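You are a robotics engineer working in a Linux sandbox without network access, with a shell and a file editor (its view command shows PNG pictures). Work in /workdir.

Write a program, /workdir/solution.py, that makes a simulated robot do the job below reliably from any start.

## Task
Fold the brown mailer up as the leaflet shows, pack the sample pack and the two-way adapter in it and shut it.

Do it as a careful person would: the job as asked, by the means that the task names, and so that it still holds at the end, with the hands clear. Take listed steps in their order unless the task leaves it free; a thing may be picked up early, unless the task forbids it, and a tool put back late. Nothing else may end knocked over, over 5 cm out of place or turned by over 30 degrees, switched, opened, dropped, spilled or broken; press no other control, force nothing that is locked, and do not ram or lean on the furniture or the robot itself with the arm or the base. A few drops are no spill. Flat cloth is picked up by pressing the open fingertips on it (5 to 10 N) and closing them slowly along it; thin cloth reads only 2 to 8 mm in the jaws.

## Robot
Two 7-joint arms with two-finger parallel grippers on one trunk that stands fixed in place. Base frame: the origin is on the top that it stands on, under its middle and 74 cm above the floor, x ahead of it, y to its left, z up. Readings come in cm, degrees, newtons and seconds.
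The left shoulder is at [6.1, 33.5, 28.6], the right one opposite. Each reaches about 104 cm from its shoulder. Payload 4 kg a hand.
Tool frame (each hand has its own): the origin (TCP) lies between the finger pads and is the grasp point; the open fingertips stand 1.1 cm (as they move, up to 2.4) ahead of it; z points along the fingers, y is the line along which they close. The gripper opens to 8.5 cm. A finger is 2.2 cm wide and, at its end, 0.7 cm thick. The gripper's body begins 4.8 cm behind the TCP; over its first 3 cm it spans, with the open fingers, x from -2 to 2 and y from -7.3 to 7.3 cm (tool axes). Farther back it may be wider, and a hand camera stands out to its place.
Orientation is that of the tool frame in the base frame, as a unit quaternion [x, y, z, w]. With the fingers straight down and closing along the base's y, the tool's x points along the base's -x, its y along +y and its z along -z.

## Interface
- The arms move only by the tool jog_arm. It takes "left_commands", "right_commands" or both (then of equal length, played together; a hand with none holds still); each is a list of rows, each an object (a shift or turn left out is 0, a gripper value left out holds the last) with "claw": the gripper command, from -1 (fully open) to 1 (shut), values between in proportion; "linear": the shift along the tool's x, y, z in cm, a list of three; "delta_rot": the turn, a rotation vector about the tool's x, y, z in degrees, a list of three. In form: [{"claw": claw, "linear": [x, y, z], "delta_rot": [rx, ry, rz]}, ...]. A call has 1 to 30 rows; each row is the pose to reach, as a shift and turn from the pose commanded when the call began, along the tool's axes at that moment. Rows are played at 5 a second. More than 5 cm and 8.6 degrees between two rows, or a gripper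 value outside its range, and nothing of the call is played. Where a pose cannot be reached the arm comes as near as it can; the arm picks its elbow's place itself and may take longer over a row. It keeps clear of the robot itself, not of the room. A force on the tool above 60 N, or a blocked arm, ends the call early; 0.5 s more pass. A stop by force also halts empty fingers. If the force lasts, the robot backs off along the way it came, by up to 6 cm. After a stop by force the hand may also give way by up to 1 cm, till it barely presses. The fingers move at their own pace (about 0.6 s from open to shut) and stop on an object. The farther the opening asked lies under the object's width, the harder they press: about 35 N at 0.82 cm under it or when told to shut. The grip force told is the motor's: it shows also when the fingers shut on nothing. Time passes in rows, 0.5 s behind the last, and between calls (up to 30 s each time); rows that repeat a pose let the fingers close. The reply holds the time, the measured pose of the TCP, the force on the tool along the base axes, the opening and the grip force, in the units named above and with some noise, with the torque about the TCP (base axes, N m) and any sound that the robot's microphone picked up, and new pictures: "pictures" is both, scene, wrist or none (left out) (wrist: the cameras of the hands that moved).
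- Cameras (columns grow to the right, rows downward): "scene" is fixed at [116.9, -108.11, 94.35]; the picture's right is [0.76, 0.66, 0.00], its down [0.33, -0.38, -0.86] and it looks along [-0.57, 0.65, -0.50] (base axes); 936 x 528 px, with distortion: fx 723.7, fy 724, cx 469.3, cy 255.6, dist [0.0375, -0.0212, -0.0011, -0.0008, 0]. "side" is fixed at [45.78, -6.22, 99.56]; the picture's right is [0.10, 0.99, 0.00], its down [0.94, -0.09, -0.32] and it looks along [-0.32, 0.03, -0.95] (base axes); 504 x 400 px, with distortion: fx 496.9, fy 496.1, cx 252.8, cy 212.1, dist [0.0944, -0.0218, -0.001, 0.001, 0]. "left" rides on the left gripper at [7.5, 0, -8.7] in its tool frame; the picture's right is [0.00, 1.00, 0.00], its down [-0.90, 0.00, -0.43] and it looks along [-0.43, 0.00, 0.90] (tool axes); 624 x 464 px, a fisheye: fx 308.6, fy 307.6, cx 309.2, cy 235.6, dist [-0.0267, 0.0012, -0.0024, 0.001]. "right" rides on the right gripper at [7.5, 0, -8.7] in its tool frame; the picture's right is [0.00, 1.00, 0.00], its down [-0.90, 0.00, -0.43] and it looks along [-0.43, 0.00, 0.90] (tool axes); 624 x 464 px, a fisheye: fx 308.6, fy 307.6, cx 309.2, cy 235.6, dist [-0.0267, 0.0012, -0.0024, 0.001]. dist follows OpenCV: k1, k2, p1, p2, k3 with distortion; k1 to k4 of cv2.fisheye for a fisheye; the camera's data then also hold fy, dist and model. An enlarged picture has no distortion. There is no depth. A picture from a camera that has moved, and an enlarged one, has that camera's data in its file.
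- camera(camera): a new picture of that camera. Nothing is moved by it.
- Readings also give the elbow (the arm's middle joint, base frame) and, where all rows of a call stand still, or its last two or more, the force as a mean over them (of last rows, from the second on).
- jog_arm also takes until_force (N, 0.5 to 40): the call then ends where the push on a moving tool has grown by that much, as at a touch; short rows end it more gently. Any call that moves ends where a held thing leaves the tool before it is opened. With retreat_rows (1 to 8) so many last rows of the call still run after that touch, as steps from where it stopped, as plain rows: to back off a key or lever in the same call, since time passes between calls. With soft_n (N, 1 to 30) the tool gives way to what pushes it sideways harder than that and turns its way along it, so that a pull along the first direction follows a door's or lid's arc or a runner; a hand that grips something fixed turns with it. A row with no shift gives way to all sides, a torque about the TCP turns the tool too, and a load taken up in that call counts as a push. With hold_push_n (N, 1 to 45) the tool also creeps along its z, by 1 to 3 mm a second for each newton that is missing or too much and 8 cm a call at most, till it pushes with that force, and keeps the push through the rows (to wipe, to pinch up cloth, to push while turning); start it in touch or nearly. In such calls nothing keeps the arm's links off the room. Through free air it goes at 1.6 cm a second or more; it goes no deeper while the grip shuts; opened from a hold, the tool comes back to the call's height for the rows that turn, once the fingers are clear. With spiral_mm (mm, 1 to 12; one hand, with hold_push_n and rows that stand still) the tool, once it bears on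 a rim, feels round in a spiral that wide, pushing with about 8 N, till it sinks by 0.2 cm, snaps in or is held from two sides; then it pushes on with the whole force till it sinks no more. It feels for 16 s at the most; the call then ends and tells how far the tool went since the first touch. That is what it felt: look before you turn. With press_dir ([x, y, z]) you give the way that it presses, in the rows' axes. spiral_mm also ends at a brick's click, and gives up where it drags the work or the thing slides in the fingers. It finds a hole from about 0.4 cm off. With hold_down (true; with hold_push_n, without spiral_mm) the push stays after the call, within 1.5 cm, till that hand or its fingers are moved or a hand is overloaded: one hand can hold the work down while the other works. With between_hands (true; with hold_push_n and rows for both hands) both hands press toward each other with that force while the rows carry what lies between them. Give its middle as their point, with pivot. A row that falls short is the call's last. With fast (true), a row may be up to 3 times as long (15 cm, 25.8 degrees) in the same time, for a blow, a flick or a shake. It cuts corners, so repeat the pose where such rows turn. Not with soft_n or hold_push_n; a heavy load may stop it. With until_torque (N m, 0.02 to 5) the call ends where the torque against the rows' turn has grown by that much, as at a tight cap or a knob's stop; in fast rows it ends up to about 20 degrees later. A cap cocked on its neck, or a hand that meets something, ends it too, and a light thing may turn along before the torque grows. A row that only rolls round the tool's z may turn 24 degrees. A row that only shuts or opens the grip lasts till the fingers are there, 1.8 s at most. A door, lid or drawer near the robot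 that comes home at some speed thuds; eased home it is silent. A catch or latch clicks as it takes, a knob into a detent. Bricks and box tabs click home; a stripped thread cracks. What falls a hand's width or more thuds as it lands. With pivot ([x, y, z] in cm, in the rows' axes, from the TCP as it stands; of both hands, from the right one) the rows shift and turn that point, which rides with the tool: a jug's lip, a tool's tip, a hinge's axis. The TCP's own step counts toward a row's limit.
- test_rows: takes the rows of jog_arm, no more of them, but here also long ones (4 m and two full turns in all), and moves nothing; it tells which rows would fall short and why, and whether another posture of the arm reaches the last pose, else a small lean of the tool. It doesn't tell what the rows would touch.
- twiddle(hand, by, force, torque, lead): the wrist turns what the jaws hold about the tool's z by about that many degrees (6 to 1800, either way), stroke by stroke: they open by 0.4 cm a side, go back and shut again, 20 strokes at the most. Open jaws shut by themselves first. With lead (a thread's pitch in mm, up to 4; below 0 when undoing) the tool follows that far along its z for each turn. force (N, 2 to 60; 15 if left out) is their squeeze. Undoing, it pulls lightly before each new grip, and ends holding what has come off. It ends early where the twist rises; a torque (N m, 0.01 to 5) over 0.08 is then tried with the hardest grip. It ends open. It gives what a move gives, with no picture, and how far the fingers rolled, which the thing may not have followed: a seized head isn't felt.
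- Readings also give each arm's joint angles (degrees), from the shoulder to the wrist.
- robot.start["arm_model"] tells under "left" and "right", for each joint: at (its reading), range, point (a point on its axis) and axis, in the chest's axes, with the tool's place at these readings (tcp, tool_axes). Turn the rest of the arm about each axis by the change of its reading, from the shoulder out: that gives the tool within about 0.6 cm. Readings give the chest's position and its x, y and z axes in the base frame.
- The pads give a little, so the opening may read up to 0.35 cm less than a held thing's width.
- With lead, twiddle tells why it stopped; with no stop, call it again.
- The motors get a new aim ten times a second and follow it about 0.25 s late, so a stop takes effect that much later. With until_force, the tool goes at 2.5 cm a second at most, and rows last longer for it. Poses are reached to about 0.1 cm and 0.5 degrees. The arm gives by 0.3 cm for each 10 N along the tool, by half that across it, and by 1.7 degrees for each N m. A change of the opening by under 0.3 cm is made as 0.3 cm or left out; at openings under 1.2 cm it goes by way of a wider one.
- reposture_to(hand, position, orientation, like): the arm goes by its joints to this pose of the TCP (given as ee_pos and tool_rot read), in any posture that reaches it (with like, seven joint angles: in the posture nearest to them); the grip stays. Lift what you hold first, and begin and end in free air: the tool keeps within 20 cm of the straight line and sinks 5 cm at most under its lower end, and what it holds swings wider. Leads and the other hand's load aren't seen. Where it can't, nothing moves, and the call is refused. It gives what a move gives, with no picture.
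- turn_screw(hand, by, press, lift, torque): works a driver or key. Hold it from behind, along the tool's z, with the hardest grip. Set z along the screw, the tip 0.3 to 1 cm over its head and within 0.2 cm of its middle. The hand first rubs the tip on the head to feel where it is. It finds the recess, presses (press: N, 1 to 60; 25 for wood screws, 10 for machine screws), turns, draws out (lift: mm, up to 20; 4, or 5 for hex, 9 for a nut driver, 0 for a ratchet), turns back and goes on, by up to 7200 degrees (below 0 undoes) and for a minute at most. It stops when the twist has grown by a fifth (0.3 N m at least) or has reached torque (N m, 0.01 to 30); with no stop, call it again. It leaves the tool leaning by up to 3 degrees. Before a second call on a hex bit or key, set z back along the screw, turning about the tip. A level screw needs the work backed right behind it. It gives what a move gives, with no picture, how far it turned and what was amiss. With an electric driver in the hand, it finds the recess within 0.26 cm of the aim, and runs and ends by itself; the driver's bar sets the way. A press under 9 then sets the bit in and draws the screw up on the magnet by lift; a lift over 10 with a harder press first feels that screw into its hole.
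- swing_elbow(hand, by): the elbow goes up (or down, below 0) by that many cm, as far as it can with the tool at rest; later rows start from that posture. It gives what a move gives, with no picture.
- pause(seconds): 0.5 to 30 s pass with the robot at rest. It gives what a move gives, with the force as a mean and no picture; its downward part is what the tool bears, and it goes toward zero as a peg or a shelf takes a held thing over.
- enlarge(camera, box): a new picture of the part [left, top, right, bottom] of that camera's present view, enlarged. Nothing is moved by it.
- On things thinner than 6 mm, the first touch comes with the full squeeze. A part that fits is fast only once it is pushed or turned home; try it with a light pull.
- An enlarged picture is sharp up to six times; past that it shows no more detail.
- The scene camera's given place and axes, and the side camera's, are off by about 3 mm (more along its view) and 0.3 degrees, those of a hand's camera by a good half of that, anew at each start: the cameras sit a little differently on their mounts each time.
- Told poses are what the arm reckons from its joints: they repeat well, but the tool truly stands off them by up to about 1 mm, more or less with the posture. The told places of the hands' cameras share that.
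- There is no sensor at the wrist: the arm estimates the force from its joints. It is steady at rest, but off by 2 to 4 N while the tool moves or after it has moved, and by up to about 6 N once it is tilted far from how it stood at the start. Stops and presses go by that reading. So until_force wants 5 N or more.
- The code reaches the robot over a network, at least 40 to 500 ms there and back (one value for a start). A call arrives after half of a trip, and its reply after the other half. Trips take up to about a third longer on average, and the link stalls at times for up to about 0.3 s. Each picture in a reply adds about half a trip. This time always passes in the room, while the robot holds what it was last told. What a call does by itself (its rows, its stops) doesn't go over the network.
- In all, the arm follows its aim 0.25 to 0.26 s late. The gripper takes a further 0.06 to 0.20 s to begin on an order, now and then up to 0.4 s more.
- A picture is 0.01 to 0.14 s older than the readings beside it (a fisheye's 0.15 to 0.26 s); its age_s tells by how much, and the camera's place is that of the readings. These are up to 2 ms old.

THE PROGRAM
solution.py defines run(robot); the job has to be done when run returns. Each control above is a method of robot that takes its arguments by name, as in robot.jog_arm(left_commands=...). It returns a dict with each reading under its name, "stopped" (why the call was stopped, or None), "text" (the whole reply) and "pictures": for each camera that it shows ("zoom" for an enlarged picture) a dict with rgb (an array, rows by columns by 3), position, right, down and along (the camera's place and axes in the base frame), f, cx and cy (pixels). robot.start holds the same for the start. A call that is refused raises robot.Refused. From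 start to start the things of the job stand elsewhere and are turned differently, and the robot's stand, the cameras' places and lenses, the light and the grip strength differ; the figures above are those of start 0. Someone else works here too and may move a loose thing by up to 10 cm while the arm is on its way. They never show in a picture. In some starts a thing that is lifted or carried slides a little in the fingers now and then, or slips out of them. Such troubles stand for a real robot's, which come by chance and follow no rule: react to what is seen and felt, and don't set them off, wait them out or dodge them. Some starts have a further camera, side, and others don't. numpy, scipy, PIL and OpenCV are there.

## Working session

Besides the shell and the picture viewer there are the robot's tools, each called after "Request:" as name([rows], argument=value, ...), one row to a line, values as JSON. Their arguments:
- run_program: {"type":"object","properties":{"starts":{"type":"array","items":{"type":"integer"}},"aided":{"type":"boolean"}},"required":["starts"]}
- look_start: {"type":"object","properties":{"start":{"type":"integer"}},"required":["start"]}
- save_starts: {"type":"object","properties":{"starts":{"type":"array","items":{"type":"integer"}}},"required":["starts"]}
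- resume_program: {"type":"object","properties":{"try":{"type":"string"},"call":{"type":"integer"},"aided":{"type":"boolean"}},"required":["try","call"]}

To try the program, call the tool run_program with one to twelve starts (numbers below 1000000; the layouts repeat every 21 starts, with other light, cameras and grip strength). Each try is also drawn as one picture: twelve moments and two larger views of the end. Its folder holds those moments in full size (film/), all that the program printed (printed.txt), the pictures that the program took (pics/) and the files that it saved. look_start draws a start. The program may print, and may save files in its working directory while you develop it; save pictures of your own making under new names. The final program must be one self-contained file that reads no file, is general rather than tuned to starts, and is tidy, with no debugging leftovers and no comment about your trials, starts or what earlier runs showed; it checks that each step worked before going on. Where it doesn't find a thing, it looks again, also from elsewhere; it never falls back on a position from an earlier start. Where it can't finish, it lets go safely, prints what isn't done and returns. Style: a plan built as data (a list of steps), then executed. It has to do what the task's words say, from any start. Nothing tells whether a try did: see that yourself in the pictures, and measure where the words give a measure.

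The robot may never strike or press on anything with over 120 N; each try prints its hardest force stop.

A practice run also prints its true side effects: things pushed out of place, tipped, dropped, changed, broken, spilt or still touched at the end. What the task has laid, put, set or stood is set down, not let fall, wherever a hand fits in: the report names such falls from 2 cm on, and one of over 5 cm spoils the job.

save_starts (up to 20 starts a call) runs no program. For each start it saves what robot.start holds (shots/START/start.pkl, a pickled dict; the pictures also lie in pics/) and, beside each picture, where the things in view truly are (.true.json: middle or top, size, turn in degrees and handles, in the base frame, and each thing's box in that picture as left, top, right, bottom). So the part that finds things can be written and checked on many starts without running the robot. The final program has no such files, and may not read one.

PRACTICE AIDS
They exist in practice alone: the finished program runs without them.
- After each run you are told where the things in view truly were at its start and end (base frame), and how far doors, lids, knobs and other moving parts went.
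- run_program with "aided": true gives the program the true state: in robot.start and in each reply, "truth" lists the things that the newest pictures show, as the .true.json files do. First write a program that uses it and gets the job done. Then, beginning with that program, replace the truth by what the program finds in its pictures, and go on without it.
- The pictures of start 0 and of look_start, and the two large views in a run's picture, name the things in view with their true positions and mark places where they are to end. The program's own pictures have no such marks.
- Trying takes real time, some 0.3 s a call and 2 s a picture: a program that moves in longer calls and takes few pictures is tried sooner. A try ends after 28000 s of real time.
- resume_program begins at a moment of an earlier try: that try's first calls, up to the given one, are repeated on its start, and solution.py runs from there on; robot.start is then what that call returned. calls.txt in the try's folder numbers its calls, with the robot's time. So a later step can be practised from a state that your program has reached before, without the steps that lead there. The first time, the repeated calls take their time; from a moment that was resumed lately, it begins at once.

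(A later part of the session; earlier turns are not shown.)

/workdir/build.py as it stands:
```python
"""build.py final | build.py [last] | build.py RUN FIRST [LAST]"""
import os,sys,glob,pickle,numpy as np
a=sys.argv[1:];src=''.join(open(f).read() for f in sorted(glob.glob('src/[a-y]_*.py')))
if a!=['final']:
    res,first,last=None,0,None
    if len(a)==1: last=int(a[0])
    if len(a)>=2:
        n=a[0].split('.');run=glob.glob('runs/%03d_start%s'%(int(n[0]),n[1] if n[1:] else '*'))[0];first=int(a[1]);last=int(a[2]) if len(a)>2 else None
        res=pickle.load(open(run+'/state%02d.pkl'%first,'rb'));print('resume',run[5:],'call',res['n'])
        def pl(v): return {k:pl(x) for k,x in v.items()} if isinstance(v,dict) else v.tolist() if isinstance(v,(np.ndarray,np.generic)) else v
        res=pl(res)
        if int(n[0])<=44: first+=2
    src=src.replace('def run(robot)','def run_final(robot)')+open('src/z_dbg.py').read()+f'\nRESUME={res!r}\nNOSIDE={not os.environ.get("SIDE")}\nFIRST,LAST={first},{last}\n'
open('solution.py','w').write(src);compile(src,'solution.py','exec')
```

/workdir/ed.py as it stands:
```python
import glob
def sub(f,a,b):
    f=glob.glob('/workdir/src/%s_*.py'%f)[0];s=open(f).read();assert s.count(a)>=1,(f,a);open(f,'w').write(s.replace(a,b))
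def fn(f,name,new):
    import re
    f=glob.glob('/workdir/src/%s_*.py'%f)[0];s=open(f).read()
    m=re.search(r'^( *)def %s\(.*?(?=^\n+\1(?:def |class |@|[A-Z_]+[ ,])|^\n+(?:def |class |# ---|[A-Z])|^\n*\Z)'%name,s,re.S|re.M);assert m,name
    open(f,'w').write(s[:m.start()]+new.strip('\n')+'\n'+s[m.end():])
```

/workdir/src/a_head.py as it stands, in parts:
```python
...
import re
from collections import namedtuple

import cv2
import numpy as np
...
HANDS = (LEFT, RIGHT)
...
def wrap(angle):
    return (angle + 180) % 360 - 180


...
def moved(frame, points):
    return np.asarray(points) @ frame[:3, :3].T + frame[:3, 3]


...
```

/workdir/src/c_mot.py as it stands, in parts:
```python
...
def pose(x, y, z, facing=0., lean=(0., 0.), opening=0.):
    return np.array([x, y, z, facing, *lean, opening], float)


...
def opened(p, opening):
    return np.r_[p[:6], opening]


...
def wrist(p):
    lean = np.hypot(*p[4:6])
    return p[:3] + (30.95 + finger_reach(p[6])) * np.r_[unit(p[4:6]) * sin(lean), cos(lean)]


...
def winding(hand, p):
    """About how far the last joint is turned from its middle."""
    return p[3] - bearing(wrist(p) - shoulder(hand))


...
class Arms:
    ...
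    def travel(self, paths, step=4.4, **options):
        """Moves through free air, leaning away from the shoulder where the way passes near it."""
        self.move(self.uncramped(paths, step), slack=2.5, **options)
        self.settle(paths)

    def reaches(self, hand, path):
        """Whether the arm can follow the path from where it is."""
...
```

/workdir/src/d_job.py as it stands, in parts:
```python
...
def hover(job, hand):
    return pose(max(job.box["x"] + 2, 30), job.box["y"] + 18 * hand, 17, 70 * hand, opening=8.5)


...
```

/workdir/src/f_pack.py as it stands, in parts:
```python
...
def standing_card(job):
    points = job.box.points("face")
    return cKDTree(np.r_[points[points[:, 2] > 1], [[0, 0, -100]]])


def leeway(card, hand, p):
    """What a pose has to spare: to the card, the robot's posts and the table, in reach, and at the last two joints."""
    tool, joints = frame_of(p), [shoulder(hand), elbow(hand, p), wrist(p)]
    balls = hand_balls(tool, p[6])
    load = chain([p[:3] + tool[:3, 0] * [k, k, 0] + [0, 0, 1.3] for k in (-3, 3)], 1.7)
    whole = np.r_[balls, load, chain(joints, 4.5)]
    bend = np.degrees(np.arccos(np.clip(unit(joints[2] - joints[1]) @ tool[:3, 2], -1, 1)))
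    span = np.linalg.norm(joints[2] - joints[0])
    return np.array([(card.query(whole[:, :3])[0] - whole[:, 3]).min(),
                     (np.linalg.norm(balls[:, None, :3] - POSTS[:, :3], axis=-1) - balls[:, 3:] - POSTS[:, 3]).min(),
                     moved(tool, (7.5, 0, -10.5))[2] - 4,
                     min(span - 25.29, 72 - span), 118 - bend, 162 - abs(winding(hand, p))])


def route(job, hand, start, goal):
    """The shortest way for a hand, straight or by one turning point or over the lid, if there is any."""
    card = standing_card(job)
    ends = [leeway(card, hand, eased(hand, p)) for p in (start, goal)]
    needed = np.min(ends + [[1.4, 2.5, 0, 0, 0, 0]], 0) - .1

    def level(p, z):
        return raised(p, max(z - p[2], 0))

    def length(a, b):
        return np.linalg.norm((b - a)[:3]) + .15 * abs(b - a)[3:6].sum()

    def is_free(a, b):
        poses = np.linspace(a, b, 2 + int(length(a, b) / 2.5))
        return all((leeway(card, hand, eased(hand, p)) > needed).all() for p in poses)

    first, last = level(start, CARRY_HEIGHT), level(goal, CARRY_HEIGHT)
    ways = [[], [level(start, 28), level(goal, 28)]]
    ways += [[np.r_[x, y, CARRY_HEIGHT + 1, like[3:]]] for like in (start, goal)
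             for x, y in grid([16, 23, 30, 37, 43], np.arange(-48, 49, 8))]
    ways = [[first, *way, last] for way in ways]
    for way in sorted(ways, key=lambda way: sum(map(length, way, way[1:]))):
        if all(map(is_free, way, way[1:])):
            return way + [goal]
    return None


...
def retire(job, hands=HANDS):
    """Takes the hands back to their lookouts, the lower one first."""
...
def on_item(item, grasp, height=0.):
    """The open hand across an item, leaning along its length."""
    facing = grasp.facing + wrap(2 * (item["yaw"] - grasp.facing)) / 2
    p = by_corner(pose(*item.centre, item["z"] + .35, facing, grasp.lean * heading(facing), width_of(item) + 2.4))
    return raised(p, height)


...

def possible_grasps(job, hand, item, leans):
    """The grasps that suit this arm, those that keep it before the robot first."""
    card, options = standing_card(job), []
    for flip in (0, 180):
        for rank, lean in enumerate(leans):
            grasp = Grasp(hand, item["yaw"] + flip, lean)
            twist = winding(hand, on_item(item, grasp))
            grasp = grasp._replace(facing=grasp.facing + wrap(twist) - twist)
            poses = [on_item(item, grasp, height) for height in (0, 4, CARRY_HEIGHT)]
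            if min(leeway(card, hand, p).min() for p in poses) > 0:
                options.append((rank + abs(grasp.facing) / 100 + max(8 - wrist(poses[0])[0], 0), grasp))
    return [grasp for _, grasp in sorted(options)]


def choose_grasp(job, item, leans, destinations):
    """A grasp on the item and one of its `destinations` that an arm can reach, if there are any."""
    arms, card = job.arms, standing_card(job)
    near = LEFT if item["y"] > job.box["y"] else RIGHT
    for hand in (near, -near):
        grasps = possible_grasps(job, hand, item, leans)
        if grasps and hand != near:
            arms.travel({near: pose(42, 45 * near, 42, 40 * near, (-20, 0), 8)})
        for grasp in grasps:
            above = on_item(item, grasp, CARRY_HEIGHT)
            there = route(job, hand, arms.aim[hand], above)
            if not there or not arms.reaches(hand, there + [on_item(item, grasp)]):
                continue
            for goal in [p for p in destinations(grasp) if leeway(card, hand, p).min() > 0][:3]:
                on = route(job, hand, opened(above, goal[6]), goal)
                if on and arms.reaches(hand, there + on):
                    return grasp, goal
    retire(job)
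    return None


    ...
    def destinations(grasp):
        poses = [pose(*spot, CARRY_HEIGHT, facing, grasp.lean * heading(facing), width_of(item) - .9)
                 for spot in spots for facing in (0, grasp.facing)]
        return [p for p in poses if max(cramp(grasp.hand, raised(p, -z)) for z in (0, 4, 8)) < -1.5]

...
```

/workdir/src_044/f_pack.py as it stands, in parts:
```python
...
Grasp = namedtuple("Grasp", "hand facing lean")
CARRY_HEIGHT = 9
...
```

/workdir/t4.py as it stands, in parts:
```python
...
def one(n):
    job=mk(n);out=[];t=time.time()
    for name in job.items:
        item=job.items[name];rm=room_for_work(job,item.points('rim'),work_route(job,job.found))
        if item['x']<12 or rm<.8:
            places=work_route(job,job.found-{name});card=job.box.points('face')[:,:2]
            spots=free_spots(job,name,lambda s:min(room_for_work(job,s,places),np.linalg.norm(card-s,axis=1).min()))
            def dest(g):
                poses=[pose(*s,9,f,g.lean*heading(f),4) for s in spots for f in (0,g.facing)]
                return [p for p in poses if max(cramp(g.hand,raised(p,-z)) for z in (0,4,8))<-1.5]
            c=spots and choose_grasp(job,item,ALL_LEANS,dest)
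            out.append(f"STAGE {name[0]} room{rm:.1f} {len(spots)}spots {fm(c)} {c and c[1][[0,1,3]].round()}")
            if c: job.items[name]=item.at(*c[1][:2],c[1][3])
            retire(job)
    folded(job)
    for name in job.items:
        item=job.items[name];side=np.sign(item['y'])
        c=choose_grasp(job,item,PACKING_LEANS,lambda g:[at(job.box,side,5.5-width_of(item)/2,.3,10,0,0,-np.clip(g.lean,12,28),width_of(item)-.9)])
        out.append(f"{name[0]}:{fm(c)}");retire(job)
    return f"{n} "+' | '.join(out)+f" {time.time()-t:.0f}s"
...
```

View /workdir/pics/a.png

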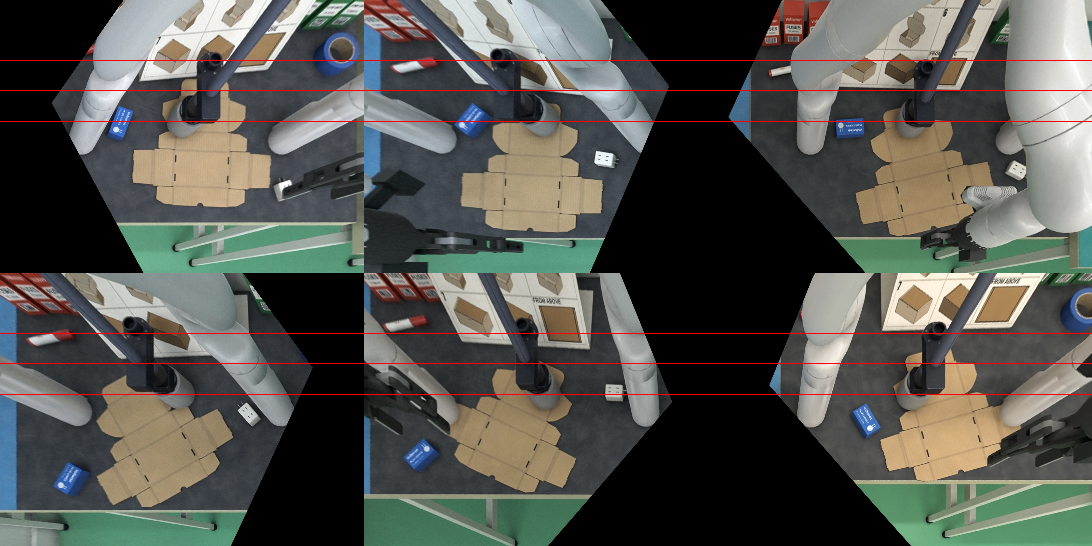

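```bash
cd /workdir && cat > /tmp/e4.py <<'E'
from ed import *
sub('f','''    """What a pose has to spare: to the card, the robot's posts and the table, in reach, and at the last two joints."""''','''    """What a pose has to spare.

    That is to the card, the robot's posts, the table and the room behind the robot, in reach and at the last two joints.
    """''')
sub('f','''moved(tool, (7.5, 0, -10.5))[2] - 4,''','''moved(tool, (7.5, 0, -10.5))[2] - 4, (balls @ [1, 0, .35, -1]).min() + 11,''')
sub('f','[[1.4, 2.5, 0, 0, 0, 0]]','[[1.4, 2.5, 0, 0, 0, 0, 0]]')
fn('f','possible_grasps','''
def is_beside(job, hand, item):
    return (item["y"] - job.box["y"]) * hand > 0


def possible_grasps(job, item, leans):
    """The grasps that suit the arms: first with the nearer arm, last leaning toward the room behind the robot."""
    card, options = standing_card(job), []
    for hand, flip, (rank, lean) in product(HANDS, (0, 180), enumerate(leans)):
        grasp = Grasp(hand, item["yaw"] + flip, lean)
        twist = winding(hand, on_item(item, grasp))
        grasp = grasp._replace(facing=grasp.facing + wrap(twist) - twist)
        poses = [on_item(item, grasp, height) for height in (0, 4, CARRY_HEIGHT)]
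        if min(leeway(card, hand, p).min() for p in poses) > 0:
            order = wrist(poses[0])[0] < -3, not is_beside(job, hand, item), rank + abs(grasp.facing) / 100
            options.append((order, grasp))
    return [grasp for _, grasp in sorted(options)]
''')
fn('f','choose_grasp','''
def choose_grasp(job, item, leans, destinations):
    """A grasp on the item and one of its `destinations` that an arm can reach, if there are any."""
    arms, card = job.arms, standing_card(job)
    for grasp in possible_grasps(job, item, leans):
        hand, above = grasp.hand, on_item(item, grasp, CARRY_HEIGHT)
        aside = hover(job, -hand) if is_beside(job, hand, item) else pose(42, -45 * hand, 42, -40 * hand, (-20, 0), 8)
        if np.linalg.norm((arms.aim[-hand] - aside)[:3]) > 3:
            arms.travel({-hand: aside})
        there = route(job, hand, arms.aim[hand], above)
        if there and arms.reaches(hand, there + [on_item(item, grasp)]):
            for goal in [p for p in destinations(grasp) if leeway(card, hand, p).min() > 0][:3]:
                on = route(job, hand, opened(above, goal[6]), goal)
                if on and arms.reaches(hand, there + on):
                    return grasp, goal
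    retire(job)
    return None
''')
sub('a','from collections import namedtuple\n','from collections import namedtuple\nfrom itertools import product\n')
E
PYTHONPATH=. python3 /tmp/e4.py; OMP_NUM_THREADS=1 python3 t4.py | grep STAGE; python3 build.py 3; cat sm.py
```

```text
1 STAGE s room2.6 4spots +1 f-86 l-12 [ 28. -32.   0.] | s:-1 f-0 l12 | a:+1 f62 l34 1s
4 STAGE s room4.5 4spots -1 f37 l28 [ 30. -34.   0.] | s:-1 f0 l12 | a:+1 f96 l12 1s
6 STAGE s room4.4 4spots +1 f-201 l0 [ 26. -34.   0.] | STAGE a room0.6 3spots +1 f17 l20 [28. 38.  0.] | s:-1 f0 l12 | a:+1 f0 l12 1s
13 STAGE s room2.1 4spots +1 f-219 l0 [ 24. -34.   0.] | s:-1 f0 l20 | a:+1 f-99 l28 1s
14 STAGE a room5.4 4spots -1 f222 l12 [ 28.  34. 222.] | s:-1 f-31 l12 | a:+1 f42 l12 1s
15 STAGE a room9.7 2spots +1 f-92 l28 [22. 34.  0.] | s:-1 f-47 l20 | a:+1 f-0 l20 1s
18 STAGE s room0.0 3spots -1 f31 l20 [ 22. -36.   0.] | STAGE a room11.2 0spots [] [] | s:-1 f0 l20 | a:+1 f113 l20 1s
import sys,glob,re
"""sm.py RUN.. : short summary; sm.py RUN s FROM [TO]: log of steps"""
a=sys.argv[1:]
def lines(n): n=n.split('.');f=glob.glob('runs/%03d_start%s'%(int(n[0]),n[1] if n[1:] else '*'))[0];return f,open(f+'/log.txt').read().split('\n')
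clean=lambda l:re.sub(r' (fe|be|T|I|W|O)[LR][-+]\d+','',l).replace('<_angle','').replace('angle ','')
if len(a)>1 and a[1]=='s':
    st=-1
    for l in lines(a[0])[1]:
        if l.startswith('== '): st=int(l.split()[1])
        if int(a[2])<=st<=int(a[-1]) and l: print(clean(l)[:200])
else:
  if not a: a=[sorted(glob.glob('runs/*'))[-1][5:8]]
  a=[d[5:8]+'.'+d[14:] for n in a for d in sorted(glob.glob('runs/%03d_*'%int(n)))]
  for n in a:
    f,L=lines(n);out=[];st=0;worst=(0,'');smin=(1,'');A=[];roll=[]
    for l in L:
        w=l.split()
        if l.startswith('== '): st=w[1]
        elif l.startswith(('!!','*','FAILED','DONE')): out.append(f'  [{st}] '+l[:210])
        elif l.startswith('E '): A.append('E'+w[1])
        elif l.startswith('A '): A.append(f"{w[1]}{float(w[2]):.0f}"+(f"({w[4]})" if w[4]!='None' and abs(float(w[2])-float(w[4]))>2.5 else ''))
        elif l.startswith('L '):
            smin=min(smin,(float(w[4][1:]),w[1]))
            if w[5]=='err': e=[float(x) for x in w[6].split(',')];worst=max(worst,(round((e[0]**2+e[1]**2)**.5,2),w[1]))
        elif l.startswith('I ') and 'None true' in l: A.append('lost:'+w[2]+w[1])
        if 'click' in l: A.append('CLICK'*l.count('click'))
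    print(f[5:],'worst err',worst,'min support',smin);print('  '+' '.join(A).replace('CLICK','!'));print('\n'.join(out[:14]+out[14:][-2:]))
```

Request:
run_program(starts=[1,4,6,13,14,15,18], aided=true)

```text
start 1: the program ran to its end; ended at 70 s after 54 calls; force stops 0; side effects: none; picture: runs/045_start1/film.png
truly, at the start (base frame, cm): brown mailer middle [23.4, 5.0, 0.2], turned 103.0 degrees; sample pack middle [2.4, -20.2, 1.0], turned -86.0 degrees; brown mailer inside top [23.0, 4.9, 0.3], turned 103.0 degrees; two-way adapter middle [16.7, 35.3, 1.0], turned 62.0 degrees; brown mailer left front ear middle [34.8, -4.3, 0.2], turned to -0.0 degrees (shut 90.0, open 0.0); brown mailer front wall middle [32.2, 7.0, 0.2], turned to 0.0 degrees (shut 90.0, open 0.0); brown mailer left outer wall middle [26.3, -7.2, 0.2], turned to -0.0 degrees (shut 90.0, open 0.0); brown mailer left wall top middle [27.1, -10.6, 0.2], turned to 0.0 degrees (shut 90.0, open 0.0); brown mailer left inner wall middle [27.9, -13.9, 0.2], turned to 0.0 degrees (shut 90.0, open 0.0); brown mailer right front ear middle [29.5, 18.3, 0.2], turned to -0.0 degrees (shut 90.0, open 0.0); brown mailer left back ear middle [17.4, -8.4, 0.2], turned to 0.0 degrees (shut 90.0, open 0.0); brown mailer back wall middle [14.6, 2.9, 0.2], turned to -0.0 degrees (shut 90.0, open 0.0); brown mailer right outer wall middle [20.6, 17.1, 0.2], turned to -0.0 degrees (shut 90.0, open 0.0); brown mailer right wall top middle [19.8, 20.5, 0.2], turned to 0.0 degrees (shut 90.0, open 0.0); brown mailer right inner wall middle [19.0, 23.8, 0.2], turned to 0.0 degrees (shut 90.0, open 0.0); brown mailer right back ear middle [12.1, 14.2, 0.2], turned to 0.0 degrees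 (shut 90.0, open 0.0)
truly, at the end (base frame, cm): brown mailer middle [23.4, 5.0, 0.2], turned 103.0 degrees; sample pack middle [25.8, -29.9, 1.0], turned 0.0 degrees; brown mailer inside top [23.0, 4.9, 0.3], turned 103.0 degrees; two-way adapter middle [16.7, 35.3, 1.0], turned 62.0 degrees; brown mailer left inner wall middle [27.9, -13.9, 0.2], turned to 0.0 degrees (shut 90.0, open 0.0); brown mailer left wall top middle [27.1, -10.6, 0.2], turned to 0.0 degrees (shut 90.0, open 0.0); brown mailer right front ear middle [29.5, 18.3, 0.2], turned to -0.0 degrees (shut 90.0, open 0.0); brown mailer left outer wall middle [26.3, -7.2, 0.2], turned to -0.0 degrees (shut 90.0, open 0.0); brown mailer left front ear middle [34.8, -4.3, 0.2], turned to -0.0 degrees (shut 90.0, open 0.0); brown mailer right wall top middle [19.8, 20.5, 0.2], turned to 0.0 degrees (shut 90.0, open 0.0); brown mailer right inner wall middle [19.0, 23.8, 0.2], turned to 0.0 degrees (shut 90.0, open 0.0); brown mailer right outer wall middle [20.6, 17.1, 0.2], turned to -0.0 degrees (shut 90.0, open 0.0); brown mailer left back ear middle [17.4, -8.4, 0.2], turned to 0.0 degrees (shut 90.0, open 0.0); brown mailer front wall middle [32.2, 7.0, 0.2], turned to 0.0 degrees (shut 90.0, open 0.0); brown mailer right back ear middle [12.1, 14.2, 0.2], turned to 0.0 degrees (shut 90.0, open 0.0); brown mailer left lid wing middle [8.3, -9.4, 0.2], turned to 0.0 degrees (shut 90.0, open 0.0)
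truly, parts that move: brown mailer left front ear turns from 90 (shut) to 0 (open) degrees: -0 at the start, -0 to -0 on the way, -0 at the end; brown mailer front wall turns from 90 (shut) to 0 (open) degrees: 0 at the start, 0 to 0 on the way, 0 at the end; brown mailer left outer wall turns from 90 (shut) to 0 (open) degrees: -0 at the start, -0 to -0 on the way, -0 at the end; brown mailer left wall top turns from 90 (shut) to 0 (open) degrees: 0 at the start, 0 to 0 on the way, 0 at the end; brown mailer left inner wall turns from 90 (shut) to 0 (open) degrees: 0 at the start, 0 to 0 on the way, 0 at the end; brown mailer right front ear turns from 90 (shut) to 0 (open) degrees: -0 at the start, -0 to -0 on the way, -0 at the end; brown mailer left back ear turns from 90 (shut) to 0 (open) degrees: 0 at the start, 0 to 0 on the way, 0 at the end; brown mailer back wall turns from 90 (shut) to 0 (open) degrees: -0 at the start, -0 to -0 on the way, -0 at the end

start 4: the program ran to its end; ended at 114 s after 73 calls; force stops 0; side effects: none; picture: runs/045_start4/film.png
truly, at the start (base frame, cm): brown mailer middle [30.2, 6.9, 0.2], turned 79.0 degrees; sample pack middle [3.9, -17.0, 1.0], turned -143.0 degrees; brown mailer inside top [29.8, 7.0, 0.3], turned 79.0 degrees; two-way adapter middle [26.8, 44.1, 1.0], turned -84.0 degrees; brown mailer left front ear middle [36.8, -6.2, 0.2], turned to -0.0 degrees (shut 90.0, open 0.0); brown mailer front wall middle [39.0, 5.2, 0.2], turned to 0.0 degrees (shut 90.0, open 0.0); brown mailer left outer wall middle [27.8, -5.4, 0.2], turned to -0.0 degrees (shut 90.0, open 0.0); brown mailer left wall top middle [27.2, -8.8, 0.2], turned to 0.0 degrees (shut 90.0, open 0.0); brown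 mailer left inner wall middle [26.5, -12.2, 0.2], turned to 0.0 degrees (shut 90.0, open 0.0); brown mailer right front ear middle [41.1, 16.6, 0.2], turned to -0.0 degrees (shut 90.0, open 0.0); brown mailer left back ear middle [19.2, -2.9, 0.2], turned to 0.0 degrees (shut 90.0, open 0.0); brown mailer right outer wall middle [32.5, 19.2, 0.2], turned to -0.0 degrees (shut 90.0, open 0.0); brown mailer back wall middle [21.2, 8.6, 0.2], turned to -0.0 degrees (shut 90.0, open 0.0); brown mailer right wall top middle [33.1, 22.6, 0.2], turned to 0.0 degrees (shut 90.0, open 0.0); brown mailer right inner wall middle [33.8, 26.0, 0.2], turned to 0.0 degrees (shut 90.0, open 0.0); brown mailer right back ear middle [23.6, 20.0, 0.2], turned to 0.0 degrees (shut 90.0, open 0.0)
truly, at the end (base frame, cm): brown mailer middle [30.2, 6.9, 0.2], turned 79.0 degrees; sample pack middle [22.7, -29.9, 1.0], turned 180.0 degrees; brown mailer inside top [29.8, 7.0, 0.3], turned 79.0 degrees; two-way adapter middle [26.8, 44.1, 1.0], turned -84.0 degrees; brown mailer right inner wall middle [33.8, 26.0, 0.2], turned to 0.0 degrees (shut 90.0, open 0.0); brown mailer right wall top middle [33.1, 22.6, 0.2], turned to 0.0 degrees (shut 90.0, open 0.0); brown mailer left wall top middle [27.2, -8.8, 0.2], turned to 0.0 degrees (shut 90.0, open 0.0); brown mailer left inner wall middle [26.5, -12.2, 0.2], turned to 0.0 degrees (shut 90.0, open 0.0); brown mailer right outer wall middle [32.5, 19.2, 0.2], turned to -0.0 degrees (shut 90.0, open 0.0); brown mailer left front ear middle [36.8, -6.2, 0.2], turned to -0.0 degrees (shut 90.0, open 0.0); brown mailer left outer wall middle [27.8, -5.4, 0.2], turned to -0.0 degrees (shut 90.0, open 0.0); brown mailer right back ear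 middle [23.6, 20.0, 0.2], turned to 0.0 degrees (shut 90.0, open 0.0); brown mailer right front ear middle [41.1, 16.6, 0.2], turned to -0.0 degrees (shut 90.0, open 0.0); brown mailer left back ear middle [19.2, -2.9, 0.2], turned to 0.0 degrees (shut 90.0, open 0.0); brown mailer front wall middle [39.0, 5.2, 0.2], turned to 0.0 degrees (shut 90.0, open 0.0); brown mailer right lid wing middle [14.4, 20.6, 0.2], turned to 0.0 degrees (shut 90.0, open 0.0)
truly, parts that move: brown mailer left front ear turns from 90 (shut) to 0 (open) degrees: -0 at the start, -0 to -0 on the way, -0 at the end; brown mailer front wall turns from 90 (shut) to 0 (open) degrees: 0 at the start, 0 to 0 on the way, 0 at the end; brown mailer left outer wall turns from 90 (shut) to 0 (open) degrees: -0 at the start, -0 to -0 on the way, -0 at the end; brown mailer left wall top turns from 90 (shut) to 0 (open) degrees: 0 at the start, 0 to 0 on the way, 0 at the end; brown mailer left inner wall turns from 90 (shut) to 0 (open) degrees: 0 at the start, 0 to 0 on the way, 0 at the end; brown mailer right front ear turns from 90 (shut) to 0 (open) degrees: -0 at the start, -0 to -0 on the way, -0 at the end; brown mailer left back ear turns from 90 (shut) to 0 (open) degrees: 0 at the start, 0 to 0 on the way, 0 at the end; brown mailer right outer wall turns from 90 (shut) to 0 (open) degrees: -0 at the start, -0 to -0 on the way, -0 at the end

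start 6: the program ran to its end; ended at 76 s after 66 calls; force stops 0; side effects: none; picture: runs/045_start6/film.png
truly, at the start (base frame, cm): brown mailer middle [15.5, 6.4, 0.2], turned 88.0 degrees; sample pack middle [1.1, -20.9, 1.0], turned -21.0 degrees; brown mailer inside top [15.1, 6.4, 0.3], turned 88.0 degrees; two-way adapter middle [22.2, 32.4, 1.0], turned -163.0 degrees; brown mailer front wall middle [24.5, 6.0, 0.2], turned to 0.0 degrees (shut 90.0, open 0.0); brown mailer left front ear middle [23.9, -5.6, 0.2], turned to -0.0 degrees (shut 90.0, open 0.0); brown mailer right front ear middle [24.8, 17.6, 0.2], turned to -0.0 degrees (shut 90.0, open 0.0); brown mailer left outer wall middle [15.0, -6.1, 0.2], turned to -0.0 degrees (shut 90.0, open 0.0); brown mailer left wall top middle [14.8, -9.6, 0.2], turned to 0.0 degrees (shut 90.0, open 0.0); brown mailer left inner wall middle [14.7, -13.0, 0.2], turned to 0.0 degrees (shut 90.0, open 0.0); brown mailer right outer wall middle [16.0, 18.8, 0.2], turned to -0.0 degrees (shut 90.0, open 0.0); brown mailer right wall top middle [16.1, 22.3, 0.2], turned to 0.0 degrees (shut 90.0, open 0.0); brown mailer back wall middle [6.4, 6.7, 0.2], turned to -0.0 degrees (shut 90.0, open 0.0); brown mailer left back ear middle [6.1, -4.9, 0.2], turned to 0.0 degrees (shut 90.0, open 0.0)
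truly, at the end (base frame, cm): brown mailer middle [15.5, 6.4, 0.2], turned 88.0 degrees; sample pack middle [1.1, -20.9, 1.0], turned -21.0 degrees; brown mailer inside top [15.1, 6.4, 0.3], turned 88.0 degrees; two-way adapter middle [26.3, 38.0, 1.0], turned 180.0 degrees; brown mailer right front ear middle [24.8, 17.6, 0.2], turned to -0.0 degrees (shut 90.0, open 0.0); brown mailer left front ear middle [23.9, -5.6, 0.2], turned to -0.0 degrees (shut 90.0, open 0.0); brown mailer right inner wall middle [16.2, 25.8, 0.2], turned to 0.0 degrees (shut 90.0, open 0.0); brown mailer right wall top middle [16.1, 22.3, 0.2], turned to 0.0 degrees (shut 90.0, open 0.0); brown mailer right outer wall middle [16.0, 18.8, 0.2], turned to -0.0 degrees (shut 90.0, open 0.0); brown mailer left wall top middle [14.8, -9.6, 0.2], turned to 0.0 degrees (shut 90.0, open 0.0); brown mailer left inner wall middle [14.7, -13.0, 0.2], turned to 0.0 degrees (shut 90.0, open 0.0); brown mailer left outer wall middle [15.0, -6.1, 0.2], turned to -0.0 degrees (shut 90.0, open 0.0); brown mailer front wall middle [24.5, 6.0, 0.2], turned to 0.0 degrees (shut 90.0, open 0.0); brown mailer right back ear middle [7.0, 18.3, 0.2], turned to 0.0 degrees (shut 90.0, open 0.0); brown mailer left back ear middle [6.1, -4.9, 0.2], turned to 0.0 degrees (shut 90.0, open 0.0); brown mailer back wall middle [6.4, 6.7, 0.2], turned to -0.0 degrees (shut 90.0, open 0.0)
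truly, parts that move: brown mailer front wall turns from 90 (shut) to 0 (open) degrees: 0 at the start, 0 to 0 on the way, 0 at the end; brown mailer left front ear turns from 90 (shut) to 0 (open) degrees: -0 at the start, -0 to -0 on the way, -0 at the end; brown mailer right front ear turns from 90 (shut) to 0 (open) degrees: -0 at the start, -0 to -0 on the way, -0 at the end; brown mailer left outer wall turns from 90 (shut) to 0 (open) degrees: -0 at the start, -0 to -0 on the way, -0 at the end; brown mailer left wall top turns from 90 (shut) to 0 (open) degrees: 0 at the start, 0 to 0 on the way, 0 at the end; brown mailer left inner wall turns from 90 (shut) to 0 (open) degrees: 0 at the start, 0 to 0 on the way, 0 at the end; brown mailer right outer wall turns from 90 (shut) to 0 (open) degrees: -0 at the start, -0 to -0 on the way, -0 at the end; brown mailer right wall top turns from 90 (shut) to 0 (open) degrees: 0 at the start, 0 to 0 on the way, 0 at the end

start 13: the program ran to its end; ended at 58 s after 56 calls; force stops 0; side effects: none; picture: runs/045_start13/film.png
truly, at the start (base frame, cm): brown mailer middle [23.5, -3.8, 0.2], turned 87.0 degrees; sample pack middle [0.7, -21.6, 1.0], turned -39.0 degrees; brown mailer inside top [23.1, -3.8, 0.3], turned 87.0 degrees; two-way adapter middle [13.0, 21.1, 1.0], turned 81.0 degrees; brown mailer right front ear middle [32.9, 7.3, 0.2], turned to -0.0 degrees (shut 90.0, open 0.0); brown mailer left front ear middle [31.8, -15.9, 0.2], turned to -0.0 degrees (shut 90.0, open 0.0); brown mailer right inner wall middle [24.4, 15.6, 0.2], turned to 0.0 degrees (shut 90.0, open 0.0); brown mailer right wall top middle [24.3, 12.1, 0.2], turned to 0.0 degrees (shut 90.0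, open 0.0); brown mailer right outer wall middle [24.1, 8.7, 0.2], turned to -0.0 degrees (shut 90.0, open 0.0); brown mailer front wall middle [32.5, -4.3, 0.2], turned to 0.0 degrees (shut 90.0, open 0.0); brown mailer left inner wall middle [22.5, -23.2, 0.2], turned to 0.0 degrees (shut 90.0, open 0.0); brown mailer left wall top middle [22.7, -19.8, 0.2], turned to 0.0 degrees (shut 90.0, open 0.0); brown mailer left outer wall middle [22.8, -16.3, 0.2], turned to -0.0 degrees (shut 90.0, open 0.0); brown mailer right back ear middle [15.1, 8.2, 0.2], turned to 0.0 degrees (shut 90.0, open 0.0); brown mailer back wall middle [14.4, -3.4, 0.2], turned to -0.0 degrees (shut 90.0, open 0.0); brown mailer left back ear middle [14.0, -15.0, 0.2], turned to 0.0 degrees (shut 90.0, open 0.0)
truly, at the end (base frame, cm): brown mailer middle [23.5, -3.8, 0.2], turned 87.0 degrees; sample pack middle [29.9, -34.0, 1.0], turned 0.0 degrees; brown mailer inside top [23.1, -3.8, 0.3], turned 87.0 degrees; two-way adapter middle [13.0, 21.1, 1.0], turned 81.0 degrees; brown mailer right inner wall middle [24.4, 15.6, 0.2], turned to 0.0 degrees (shut 90.0, open 0.0); brown mailer right wall top middle [24.3, 12.1, 0.2], turned to 0.0 degrees (shut 90.0, open 0.0); brown mailer left front ear middle [31.8, -15.9, 0.2], turned to -0.0 degrees (shut 90.0, open 0.0); brown mailer left inner wall middle [22.5, -23.2, 0.2], turned to 0.0 degrees (shut 90.0, open 0.0); brown mailer right front ear middle [32.9, 7.3, 0.2], turned to -0.0 degrees (shut 90.0, open 0.0); brown mailer left wall top middle [22.7, -19.8, 0.2], turned to 0.0 degrees (shut 90.0, open 0.0); brown mailer right outer wall middle [24.1, 8.7, 0.2], turned to -0.0 degrees (shut 90.0, open 0.0); brown mailer left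 outer wall middle [22.8, -16.3, 0.2], turned to -0.0 degrees (shut 90.0, open 0.0); brown mailer right back ear middle [15.1, 8.2, 0.2], turned to 0.0 degrees (shut 90.0, open 0.0); brown mailer left back ear middle [14.0, -15.0, 0.2], turned to 0.0 degrees (shut 90.0, open 0.0); brown mailer front wall middle [32.5, -4.3, 0.2], turned to 0.0 degrees (shut 90.0, open 0.0); brown mailer back wall middle [14.4, -3.4, 0.2], turned to -0.0 degrees (shut 90.0, open 0.0)
truly, parts that move: brown mailer right front ear turns from 90 (shut) to 0 (open) degrees: -0 at the start, -0 to -0 on the way, -0 at the end; brown mailer left front ear turns from 90 (shut) to 0 (open) degrees: -0 at the start, -0 to -0 on the way, -0 at the end; brown mailer right inner wall turns from 90 (shut) to 0 (open) degrees: 0 at the start, 0 to 0 on the way, 0 at the end; brown mailer right wall top turns from 90 (shut) to 0 (open) degrees: 0 at the start, 0 to 0 on the way, 0 at the end; brown mailer right outer wall turns from 90 (shut) to 0 (open) degrees: -0 at the start, -0 to -0 on the way, -0 at the end; brown mailer front wall turns from 90 (shut) to 0 (open) degrees: 0 at the start, 0 to 0 on the way, 0 at the end; brown mailer left inner wall turns from 90 (shut) to 0 (open) degrees: 0 at the start, 0 to 0 on the way, 0 at the end; brown mailer left wall top turns from 90 (shut) to 0 (open) degrees: 0 at the start, 0 to 0 on the way, 0 at the end

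start 14: the program ran to its end; ended at 53 s after 42 calls; force stops 0; side effects: none; picture: runs/045_start14/film.png
truly, at the start (base frame, cm): brown mailer middle [20.8, -4.5, 0.2], turned 120.0 degrees; sample pack middle [28.3, -33.3, 1.0], turned -31.0 degrees; brown mailer inside top [20.4, -4.7, 0.3], turned 120.0 degrees; two-way adapter middle [6.8, 22.9, 1.0], turned -138.0 degrees; brown mailer left inner wall middle [30.3, -21.3, 0.2], turned to 0.0 degrees (shut 90.0, open 0.0); brown mailer left front ear middle [34.3, -10.2, 0.2], turned to -0.0 degrees (shut 90.0, open 0.0); brown mailer front wall middle [28.6, 0.0, 0.2], turned to 0.0 degrees (shut 90.0, open 0.0); brown mailer left wall top middle [28.6, -18.4, 0.2], turned to 0.0 degrees (shut 90.0, open 0.0)
truly, at the end (base frame, cm): brown mailer middle [20.8, -4.5, 0.2], turned 120.0 degrees; sample pack middle [28.3, -33.3, 1.0], turned -31.0 degrees; brown mailer inside top [20.4, -4.7, 0.3], turned 120.0 degrees; two-way adapter middle [6.8, 22.9, 1.0], turned -138.0 degrees; brown mailer left inner wall middle [30.3, -21.3, 0.2], turned to 0.0 degrees (shut 90.0, open 0.0); brown mailer left wall top middle [28.6, -18.4, 0.2], turned to 0.0 degrees (shut 90.0, open 0.0); brown mailer left outer wall middle [26.9, -15.3, 0.2], turned to -0.0 degrees (shut 90.0, open 0.0); brown mailer right front ear middle [22.8, 10.0, 0.2], turned to -0.0 degrees (shut 90.0, open 0.0); brown mailer left back ear middle [18.7, -19.0, 0.2], turned to 0.0 degrees (shut 90.0, open 0.0); brown mailer left front ear middle [34.3, -10.2, 0.2], turned to -0.0 degrees (shut 90.0, open 0.0); brown mailer front wall middle [28.6, 0.0, 0.2], turned to 0.0 degrees (shut 90.0, open 0.0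); brown mailer right outer wall middle [14.6, 6.4, 0.2], turned to -0.0 degrees (shut 90.0, open 0.0); brown mailer right wall top middle [12.9, 9.4, 0.2], turned to 0.0 degrees (shut 90.0, open 0.0); brown mailer right inner wall middle [11.2, 12.4, 0.2], turned to 0.0 degrees (shut 90.0, open 0.0); brown mailer left lid wing middle [10.3, -22.5, 0.2], turned to 0.0 degrees (shut 90.0, open 0.0); brown mailer back wall middle [12.9, -8.9, 0.2], turned to -0.0 degrees (shut 90.0, open 0.0)
truly, parts that move: brown mailer left inner wall turns from 90 (shut) to 0 (open) degrees: 0 at the start, 0 to 0 on the way, 0 at the end; brown mailer left front ear turns from 90 (shut) to 0 (open) degrees: -0 at the start, -0 to -0 on the way, -0 at the end; brown mailer front wall turns from 90 (shut) to 0 (open) degrees: 0 at the start, 0 to 0 on the way, 0 at the end; brown mailer left wall top turns from 90 (shut) to 0 (open) degrees: 0 at the start, 0 to 0 on the way, 0 at the end; brown mailer left outer wall turns from 90 (shut) to 0 (open) degrees: -0 at the start, -0 to -0 on the way, -0 at the end; brown mailer right front ear turns from 90 (shut) to 0 (open) degrees: -0 at the start, -0 to -0 on the way, -0 at the end; brown mailer left back ear turns from 90 (shut) to 0 (open) degrees: 0 at the start, 0 to 0 on the way, 0 at the end; brown mailer right outer wall turns from 90 (shut) to 0 (open) degrees: -0 at the start, -0 to -0 on the way, -0 at the end

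start 15: the program ran to its end; ended at 29 s after 28 calls; force stops 0; side effects: none; picture: runs/045_start15/film.png
truly, at the start (base frame, cm): brown mailer middle [16.7, -12.4, 0.2], turned 65.0 degrees; sample pack middle [20.9, -39.9, 1.0], turned 133.0 degrees; brown mailer inside top [16.4, -12.3, 0.3], turned 65.0 degrees; two-way adapter middle [0.3, 23.7, 1.0], turned 88.0 degrees; brown mailer right front ear middle [29.7, -5.6, 0.2], turned to -0.0 degrees (shut 90.0, open 0.0); brown mailer right wall top middle [23.4, 2.1, 0.2], turned to 0.0 degrees (shut 90.0, open 0.0); brown mailer right outer wall middle [22.0, -1.1, 0.2], turned to -0.0 degrees (shut 90.0, open 0.0); brown mailer front wall middle [24.9, -16.2, 0.2], turned to 0.0 degrees (shut 90.0, open 0.0); brown mailer right inner wall middle [24.9, 5.2, 0.2], turned to 0.0 degrees (shut 90.0, open 0.0); brown mailer right back ear middle [13.5, 1.9, 0.2], turned to 0.0 degrees (shut 90.0, open 0.0); brown mailer left front ear middle [19.9, -26.7, 0.2], turned to -0.0 degrees (shut 90.0, open 0.0); brown mailer back wall middle [8.5, -8.6, 0.2], turned to -0.0 degrees (shut 90.0, open 0.0); brown mailer left outer wall middle [11.5, -23.8, 0.2], turned to -0.0 degrees (shut 90.0, open 0.0)
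truly, at the end (base frame, cm): brown mailer middle [16.7, -12.4, 0.2], turned 65.0 degrees; sample pack middle [20.9, -39.9, 1.0], turned 133.0 degrees; brown mailer inside top [16.4, -12.3, 0.3], turned 65.0 degrees; two-way adapter middle [0.3, 23.7, 1.0], turned 88.0 degrees; brown mailer right inner wall middle [24.9, 5.2, 0.2], turned to 0.0 degrees (shut 90.0, open 0.0); brown mailer right wall top middle [23.4, 2.1, 0.2], turned to 0.0 degrees (shut 90.0, open 0.0); brown mailer right outer wall middle [22.0, -1.1, 0.2], turned to -0.0 degrees (shut 90.0, open 0.0); brown mailer left front ear middle [19.9, -26.7, 0.2], turned to -0.0 degrees (shut 90.0, open 0.0); brown mailer right front ear middle [29.7, -5.6, 0.2], turned to -0.0 degrees (shut 90.0, open 0.0); brown mailer front wall middle [24.9, -16.2, 0.2], turned to 0.0 degrees (shut 90.0, open 0.0); brown mailer right back ear middle [13.5, 1.9, 0.2], turned to 0.0 degrees (shut 90.0, open 0.0); brown mailer left outer wall middle [11.5, -23.8, 0.2], turned to -0.0 degrees (shut 90.0, open 0.0); brown mailer left wall top middle [10.0, -26.9, 0.2], turned to 0.0 degrees (shut 90.0, open 0.0); brown mailer left inner wall middle [8.6, -30.0, 0.2], turned to 0.0 degrees (shut 90.0, open 0.0); brown mailer right lid wing middle [4.8, 4.7, 0.2], turned to 0.0 degrees (shut 90.0, open 0.0); brown mailer back wall middle [8.5, -8.6, 0.2], turned to -0.0 degrees (shut 90.0, open 0.0)
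truly, parts that move: brown mailer right front ear turns from 90 (shut) to 0 (open) degrees: -0 at the start, -0 to -0 on the way, -0 at the end; brown mailer right wall top turns from 90 (shut) to 0 (open) degrees: 0 at the start, 0 to 0 on the way, 0 at the end; brown mailer right outer wall turns from 90 (shut) to 0 (open) degrees: -0 at the start, -0 to -0 on the way, -0 at the end; brown mailer front wall turns from 90 (shut) to 0 (open) degrees: 0 at the start, 0 to 0 on the way, 0 at the end; brown mailer right inner wall turns from 90 (shut) to 0 (open) degrees: 0 at the start, 0 to 0 on the way, 0 at the end; brown mailer right back ear turns from 90 (shut) to 0 (open) degrees: 0 at the start, 0 to 0 on the way, 0 at the end; brown mailer left front ear turns from 90 (shut) to 0 (open) degrees: -0 at the start, -0 to -0 on the way, -0 at the end; brown mailer back wall turns from 90 (shut) to 0 (open) degrees: -0 at the start, -0 to -0 on the way, -0 at the end

start 18: the program ran to its end; ended at 210 s after 147 calls; force stops 0; side effects: none; picture: runs/045_start18/film.png
truly, at the start (base frame, cm): brown mailer middle [13.9, 12.7, 0.2], turned 106.0 degrees; sample pack middle [9.3, -15.4, 1.0], turned 31.0 degrees; brown mailer inside top [13.6, 12.6, 0.3], turned 106.0 degrees; two-way adapter middle [-0.8, 46.9, 1.0], turned -67.0 degrees; brown mailer left front ear middle [25.7, 3.9, 0.2], turned to -0.0 degrees (shut 90.0, open 0.0); brown mailer left wall top middle [18.2, -2.7, 0.2], turned to 0.0 degrees (shut 90.0, open 0.0); brown mailer left inner wall middle [19.2, -6.0, 0.2], turned to 0.0 degrees (shut 90.0, open 0.0); brown mailer left outer wall middle [17.3, 0.6, 0.2], turned to -0.0 degrees (shut 90.0,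 open 0.0); brown mailer front wall middle [22.6, 15.1, 0.2], turned to 0.0 degrees (shut 90.0, open 0.0); brown mailer left back ear middle [8.5, -0.9, 0.2], turned to 0.0 degrees (shut 90.0, open 0.0); brown mailer right front ear middle [19.4, 26.3, 0.2], turned to -0.0 degrees (shut 90.0, open 0.0); brown mailer back wall middle [5.2, 10.2, 0.2], turned to -0.0 degrees (shut 90.0, open 0.0)
truly, at the end (base frame, cm): brown mailer middle [13.9, 12.7, 0.2], turned 106.0 degrees; sample pack middle [16.0, 48.1, 1.0], turned 31.0 degrees; brown mailer inside top [13.6, 12.6, 0.3], turned 106.0 degrees; two-way adapter middle [-0.8, 46.9, 1.0], turned -67.0 degrees; brown mailer left front ear middle [25.7, 3.9, 0.2], turned to -0.0 degrees (shut 90.0, open 0.0); brown mailer left inner wall middle [19.2, -6.0, 0.2], turned to 0.0 degrees (shut 90.0, open 0.0); brown mailer right front ear middle [19.4, 26.3, 0.2], turned to -0.0 degrees (shut 90.0, open 0.0); brown mailer left wall top middle [18.2, -2.7, 0.2], turned to 0.0 degrees (shut 90.0, open 0.0); brown mailer left outer wall middle [17.3, 0.6, 0.2], turned to -0.0 degrees (shut 90.0, open 0.0); brown mailer front wall middle [22.6, 15.1, 0.2], turned to 0.0 degrees (shut 90.0, open 0.0); brown mailer right outer wall middle [10.6, 24.7, 0.2], turned to -0.0 degrees (shut 90.0, open 0.0); brown mailer right wall top middle [9.6, 28.1, 0.2], turned to 0.0 degrees (shut 90.0, open 0.0); brown mailer right inner wall middle [8.7, 31.4, 0.2], turned to 0.0 degrees (shut 90.0, open 0.0); brown mailer left back ear middle [8.5, -0.9, 0.2], turned to 0.0 degrees (shut 90.0, open 0.0); brown mailer back wall middle [5.2, 10.2, 0.2], turned to -0.0 degrees (shut 90.0, open 0.0); brown mailer right back ear middle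 [2.2, 21.5, 0.2], turned to 0.0 degrees (shut 90.0, open 0.0)
truly, parts that move: brown mailer left front ear turns from 90 (shut) to 0 (open) degrees: -0 at the start, -0 to -0 on the way, -0 at the end; brown mailer left wall top turns from 90 (shut) to 0 (open) degrees: 0 at the start, 0 to 0 on the way, 0 at the end; brown mailer left inner wall turns from 90 (shut) to 0 (open) degrees: 0 at the start, 0 to 0 on the way, 0 at the end; brown mailer left outer wall turns from 90 (shut) to 0 (open) degrees: -0 at the start, -0 to -0 on the way, -0 at the end; brown mailer front wall turns from 90 (shut) to 0 (open) degrees: 0 at the start, 0 to 0 on the way, 0 at the end; brown mailer left back ear turns from 90 (shut) to 0 (open) degrees: 0 at the start, 0 to 0 on the way, 0 at the end; brown mailer right front ear turns from 90 (shut) to 0 (open) degrees: -0 at the start, -0 to -0 on the way, -0 at the end; brown mailer back wall turns from 90 (shut) to 0 (open) degrees: -0 at the start, -0 to -0 on the way, -0 at the end
Trouble with 'lay the adapter out of the way': the adapter is not in sight.
Trouble with 'lay the adapter out of the way': the adapter is not in sight.
```

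```bash
cd /workdir && for s in 4 6 13 14 15 18; do echo S$s; python3 sm.py 45.$s s 1 2 | grep -v '^L \|^== \|^\. #' | cut -c1-130 | awk '{k=$0;gsub(/[0-9.]+/,"",k); if(k!=p)print; p=k}' | head -14; done
```

```text
S4
I 4 sample pack None true ([3.9, -17.0, 1.0], -143.0)
I 7 sample pack 4.0,-17.1,38 s0.84 true ([3.9, -17.0, 1.0], -143.0)
G sample pack (-1, 38, 28, [23.0, -30.0, 9.0, 0.0]) 1s
I 8 sample pack 4.0,-16.9,37 s0.68 true ([3.9, -17.0, 1.0], -143.0)
I 10 sample pack None true ([22.7, -29.9, 1.0], 180.0)
I 12 sample pack 22.8,-30.0,-1 s0.73 true ([22.7, -29.9, 1.0], 180.0)
I 14 adapter 26.8,44.9,96 s0.69 true ([26.8, 44.1, 1.0], -84.0)
DONE t110
END 
S6
I 4 sample pack 1.2,-20.9,159 s0.88 true ([1.1, -20.9, 1.0], -21.0)
. test left (row 14: the arm would meet the robot's body; short by 0.6 cm and 133.0 degrees;
. test left (row 16: the arm would meet the other arm; short by 2.2 cm and 4.0 degrees;
. test left (row 12: the arm would meet the robot's body; short by 1.0 cm and 111.0 degrees;
G sample pack None 14s
I 6 adapter 23.0,32.5,16 s0.82 true ([22.2, 32.4, 1.0], -163.0)
G adapter (1, 16, 20, [27.0, 38.0, 9.0, 0.0]) 1s
I 7 adapter 22.9,32.5,17 s0.86 true ([22.2, 32.4, 1.0], -163.0)
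I 9 adapter 27.1,37.9,-0 s0.83 true ([26.3, 38.0, 1.0], 180.0)
DONE t74
END 
S13
I 4 sample pack 0.6,-21.8,141 s0.87 true ([0.7, -21.6, 1.0], -39.0)
. test left (row 12: the arm would meet the robot's body; short by 0.9 cm and 111.0 degrees;
G sample pack (1, -39, -20, [30.0, -34.0, 9.0, 0.0]) 5s
I 5 sample pack 0.7,-21.7,141 s0.85 true ([0.7, -21.6, 1.0], -39.0)
I 7 sample pack 29.8,-34.2,0 s0.86 true ([29.9, -34.0, 1.0], 0.0)
I 9 adapter 12.7,20.2,80 s0.76 true ([13.0, 21.1, 1.0], 81.0)
DONE t56
END 
S14
I 4 sample pack 28.2,-33.4,149 s0.89 true ([28.3, -33.3, 1.0], -31.0)
I 6 adapter 7.3,23.5,42 s0.84 true ([6.8, 22.9, 1.0], -138.0)
. test righ (row 13: the arm would meet the robot's body; short by 0.7 cm and 88.0 degrees;
. test left (row 19: joint 4 at its end (1 is at the shoulder); short by 0.8 cm and 265.0 degrees;
. test righ (row 17: the arm would meet the robot's body; short by 0.3 cm and 104.0 degrees;
. test righ (row 17: the arm would meet the other arm; short by 7.7 cm and 0.0 degrees;
. test righ (row 17: the arm would meet the robot's body; short by 0.4 cm and 85.0 degrees;
G adapter None 20s
DONE t53
END 
S15
I 4 sample pack 20.8,-39.8,133 s0.91 true ([20.9, -39.9, 1.0], 133.0)
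I 6 adapter 0.1,23.1,87 s0.56 true ([0.3, 23.7, 1.0], 88.0)
DONE t24
END 
S18
I 4 sample pack 9.3,-15.5,31 s0.91 true ([9.3, -15.4, 1.0], 31.0)
. test righ (row 13: the arm would meet the robot's body; short by 0.3 cm and 78.0 degrees;
. test left (row 13: the arm would meet the robot's body; short by 1.1 cm and 107.0 degrees;
G sample pack (1, 31, 20, [16.0, 48.0, 9.0, 31.0]) 11s
I 5 sample pack 9.2,-15.4,31 s0.91 true ([9.3, -15.4, 1.0], 31.0)
I 7 sample pack 15.9,48.1,31 s0.91 true ([16.0, 48.1, 1.0], 31.0)
I 9 adapter None true ([-0.8, 46.9, 1.0], -67.0)
!! Trouble with 'lay the adapter out of the way': the adapter is not in sight.
I 16 adapter None true ([-0.8, 46.9, 1.0], -67.0)
!! Trouble with 'lay the adapter out of the way': the adapter is not in sight.
I 23 adapter None true ([-0.8, 46.9, 1.0], -67.0)
I 28 adapter -1.2,47.3,113 s0.64 true ([-0.8, 46.9, 1.0], -67.0)
DONE t210
END 
```

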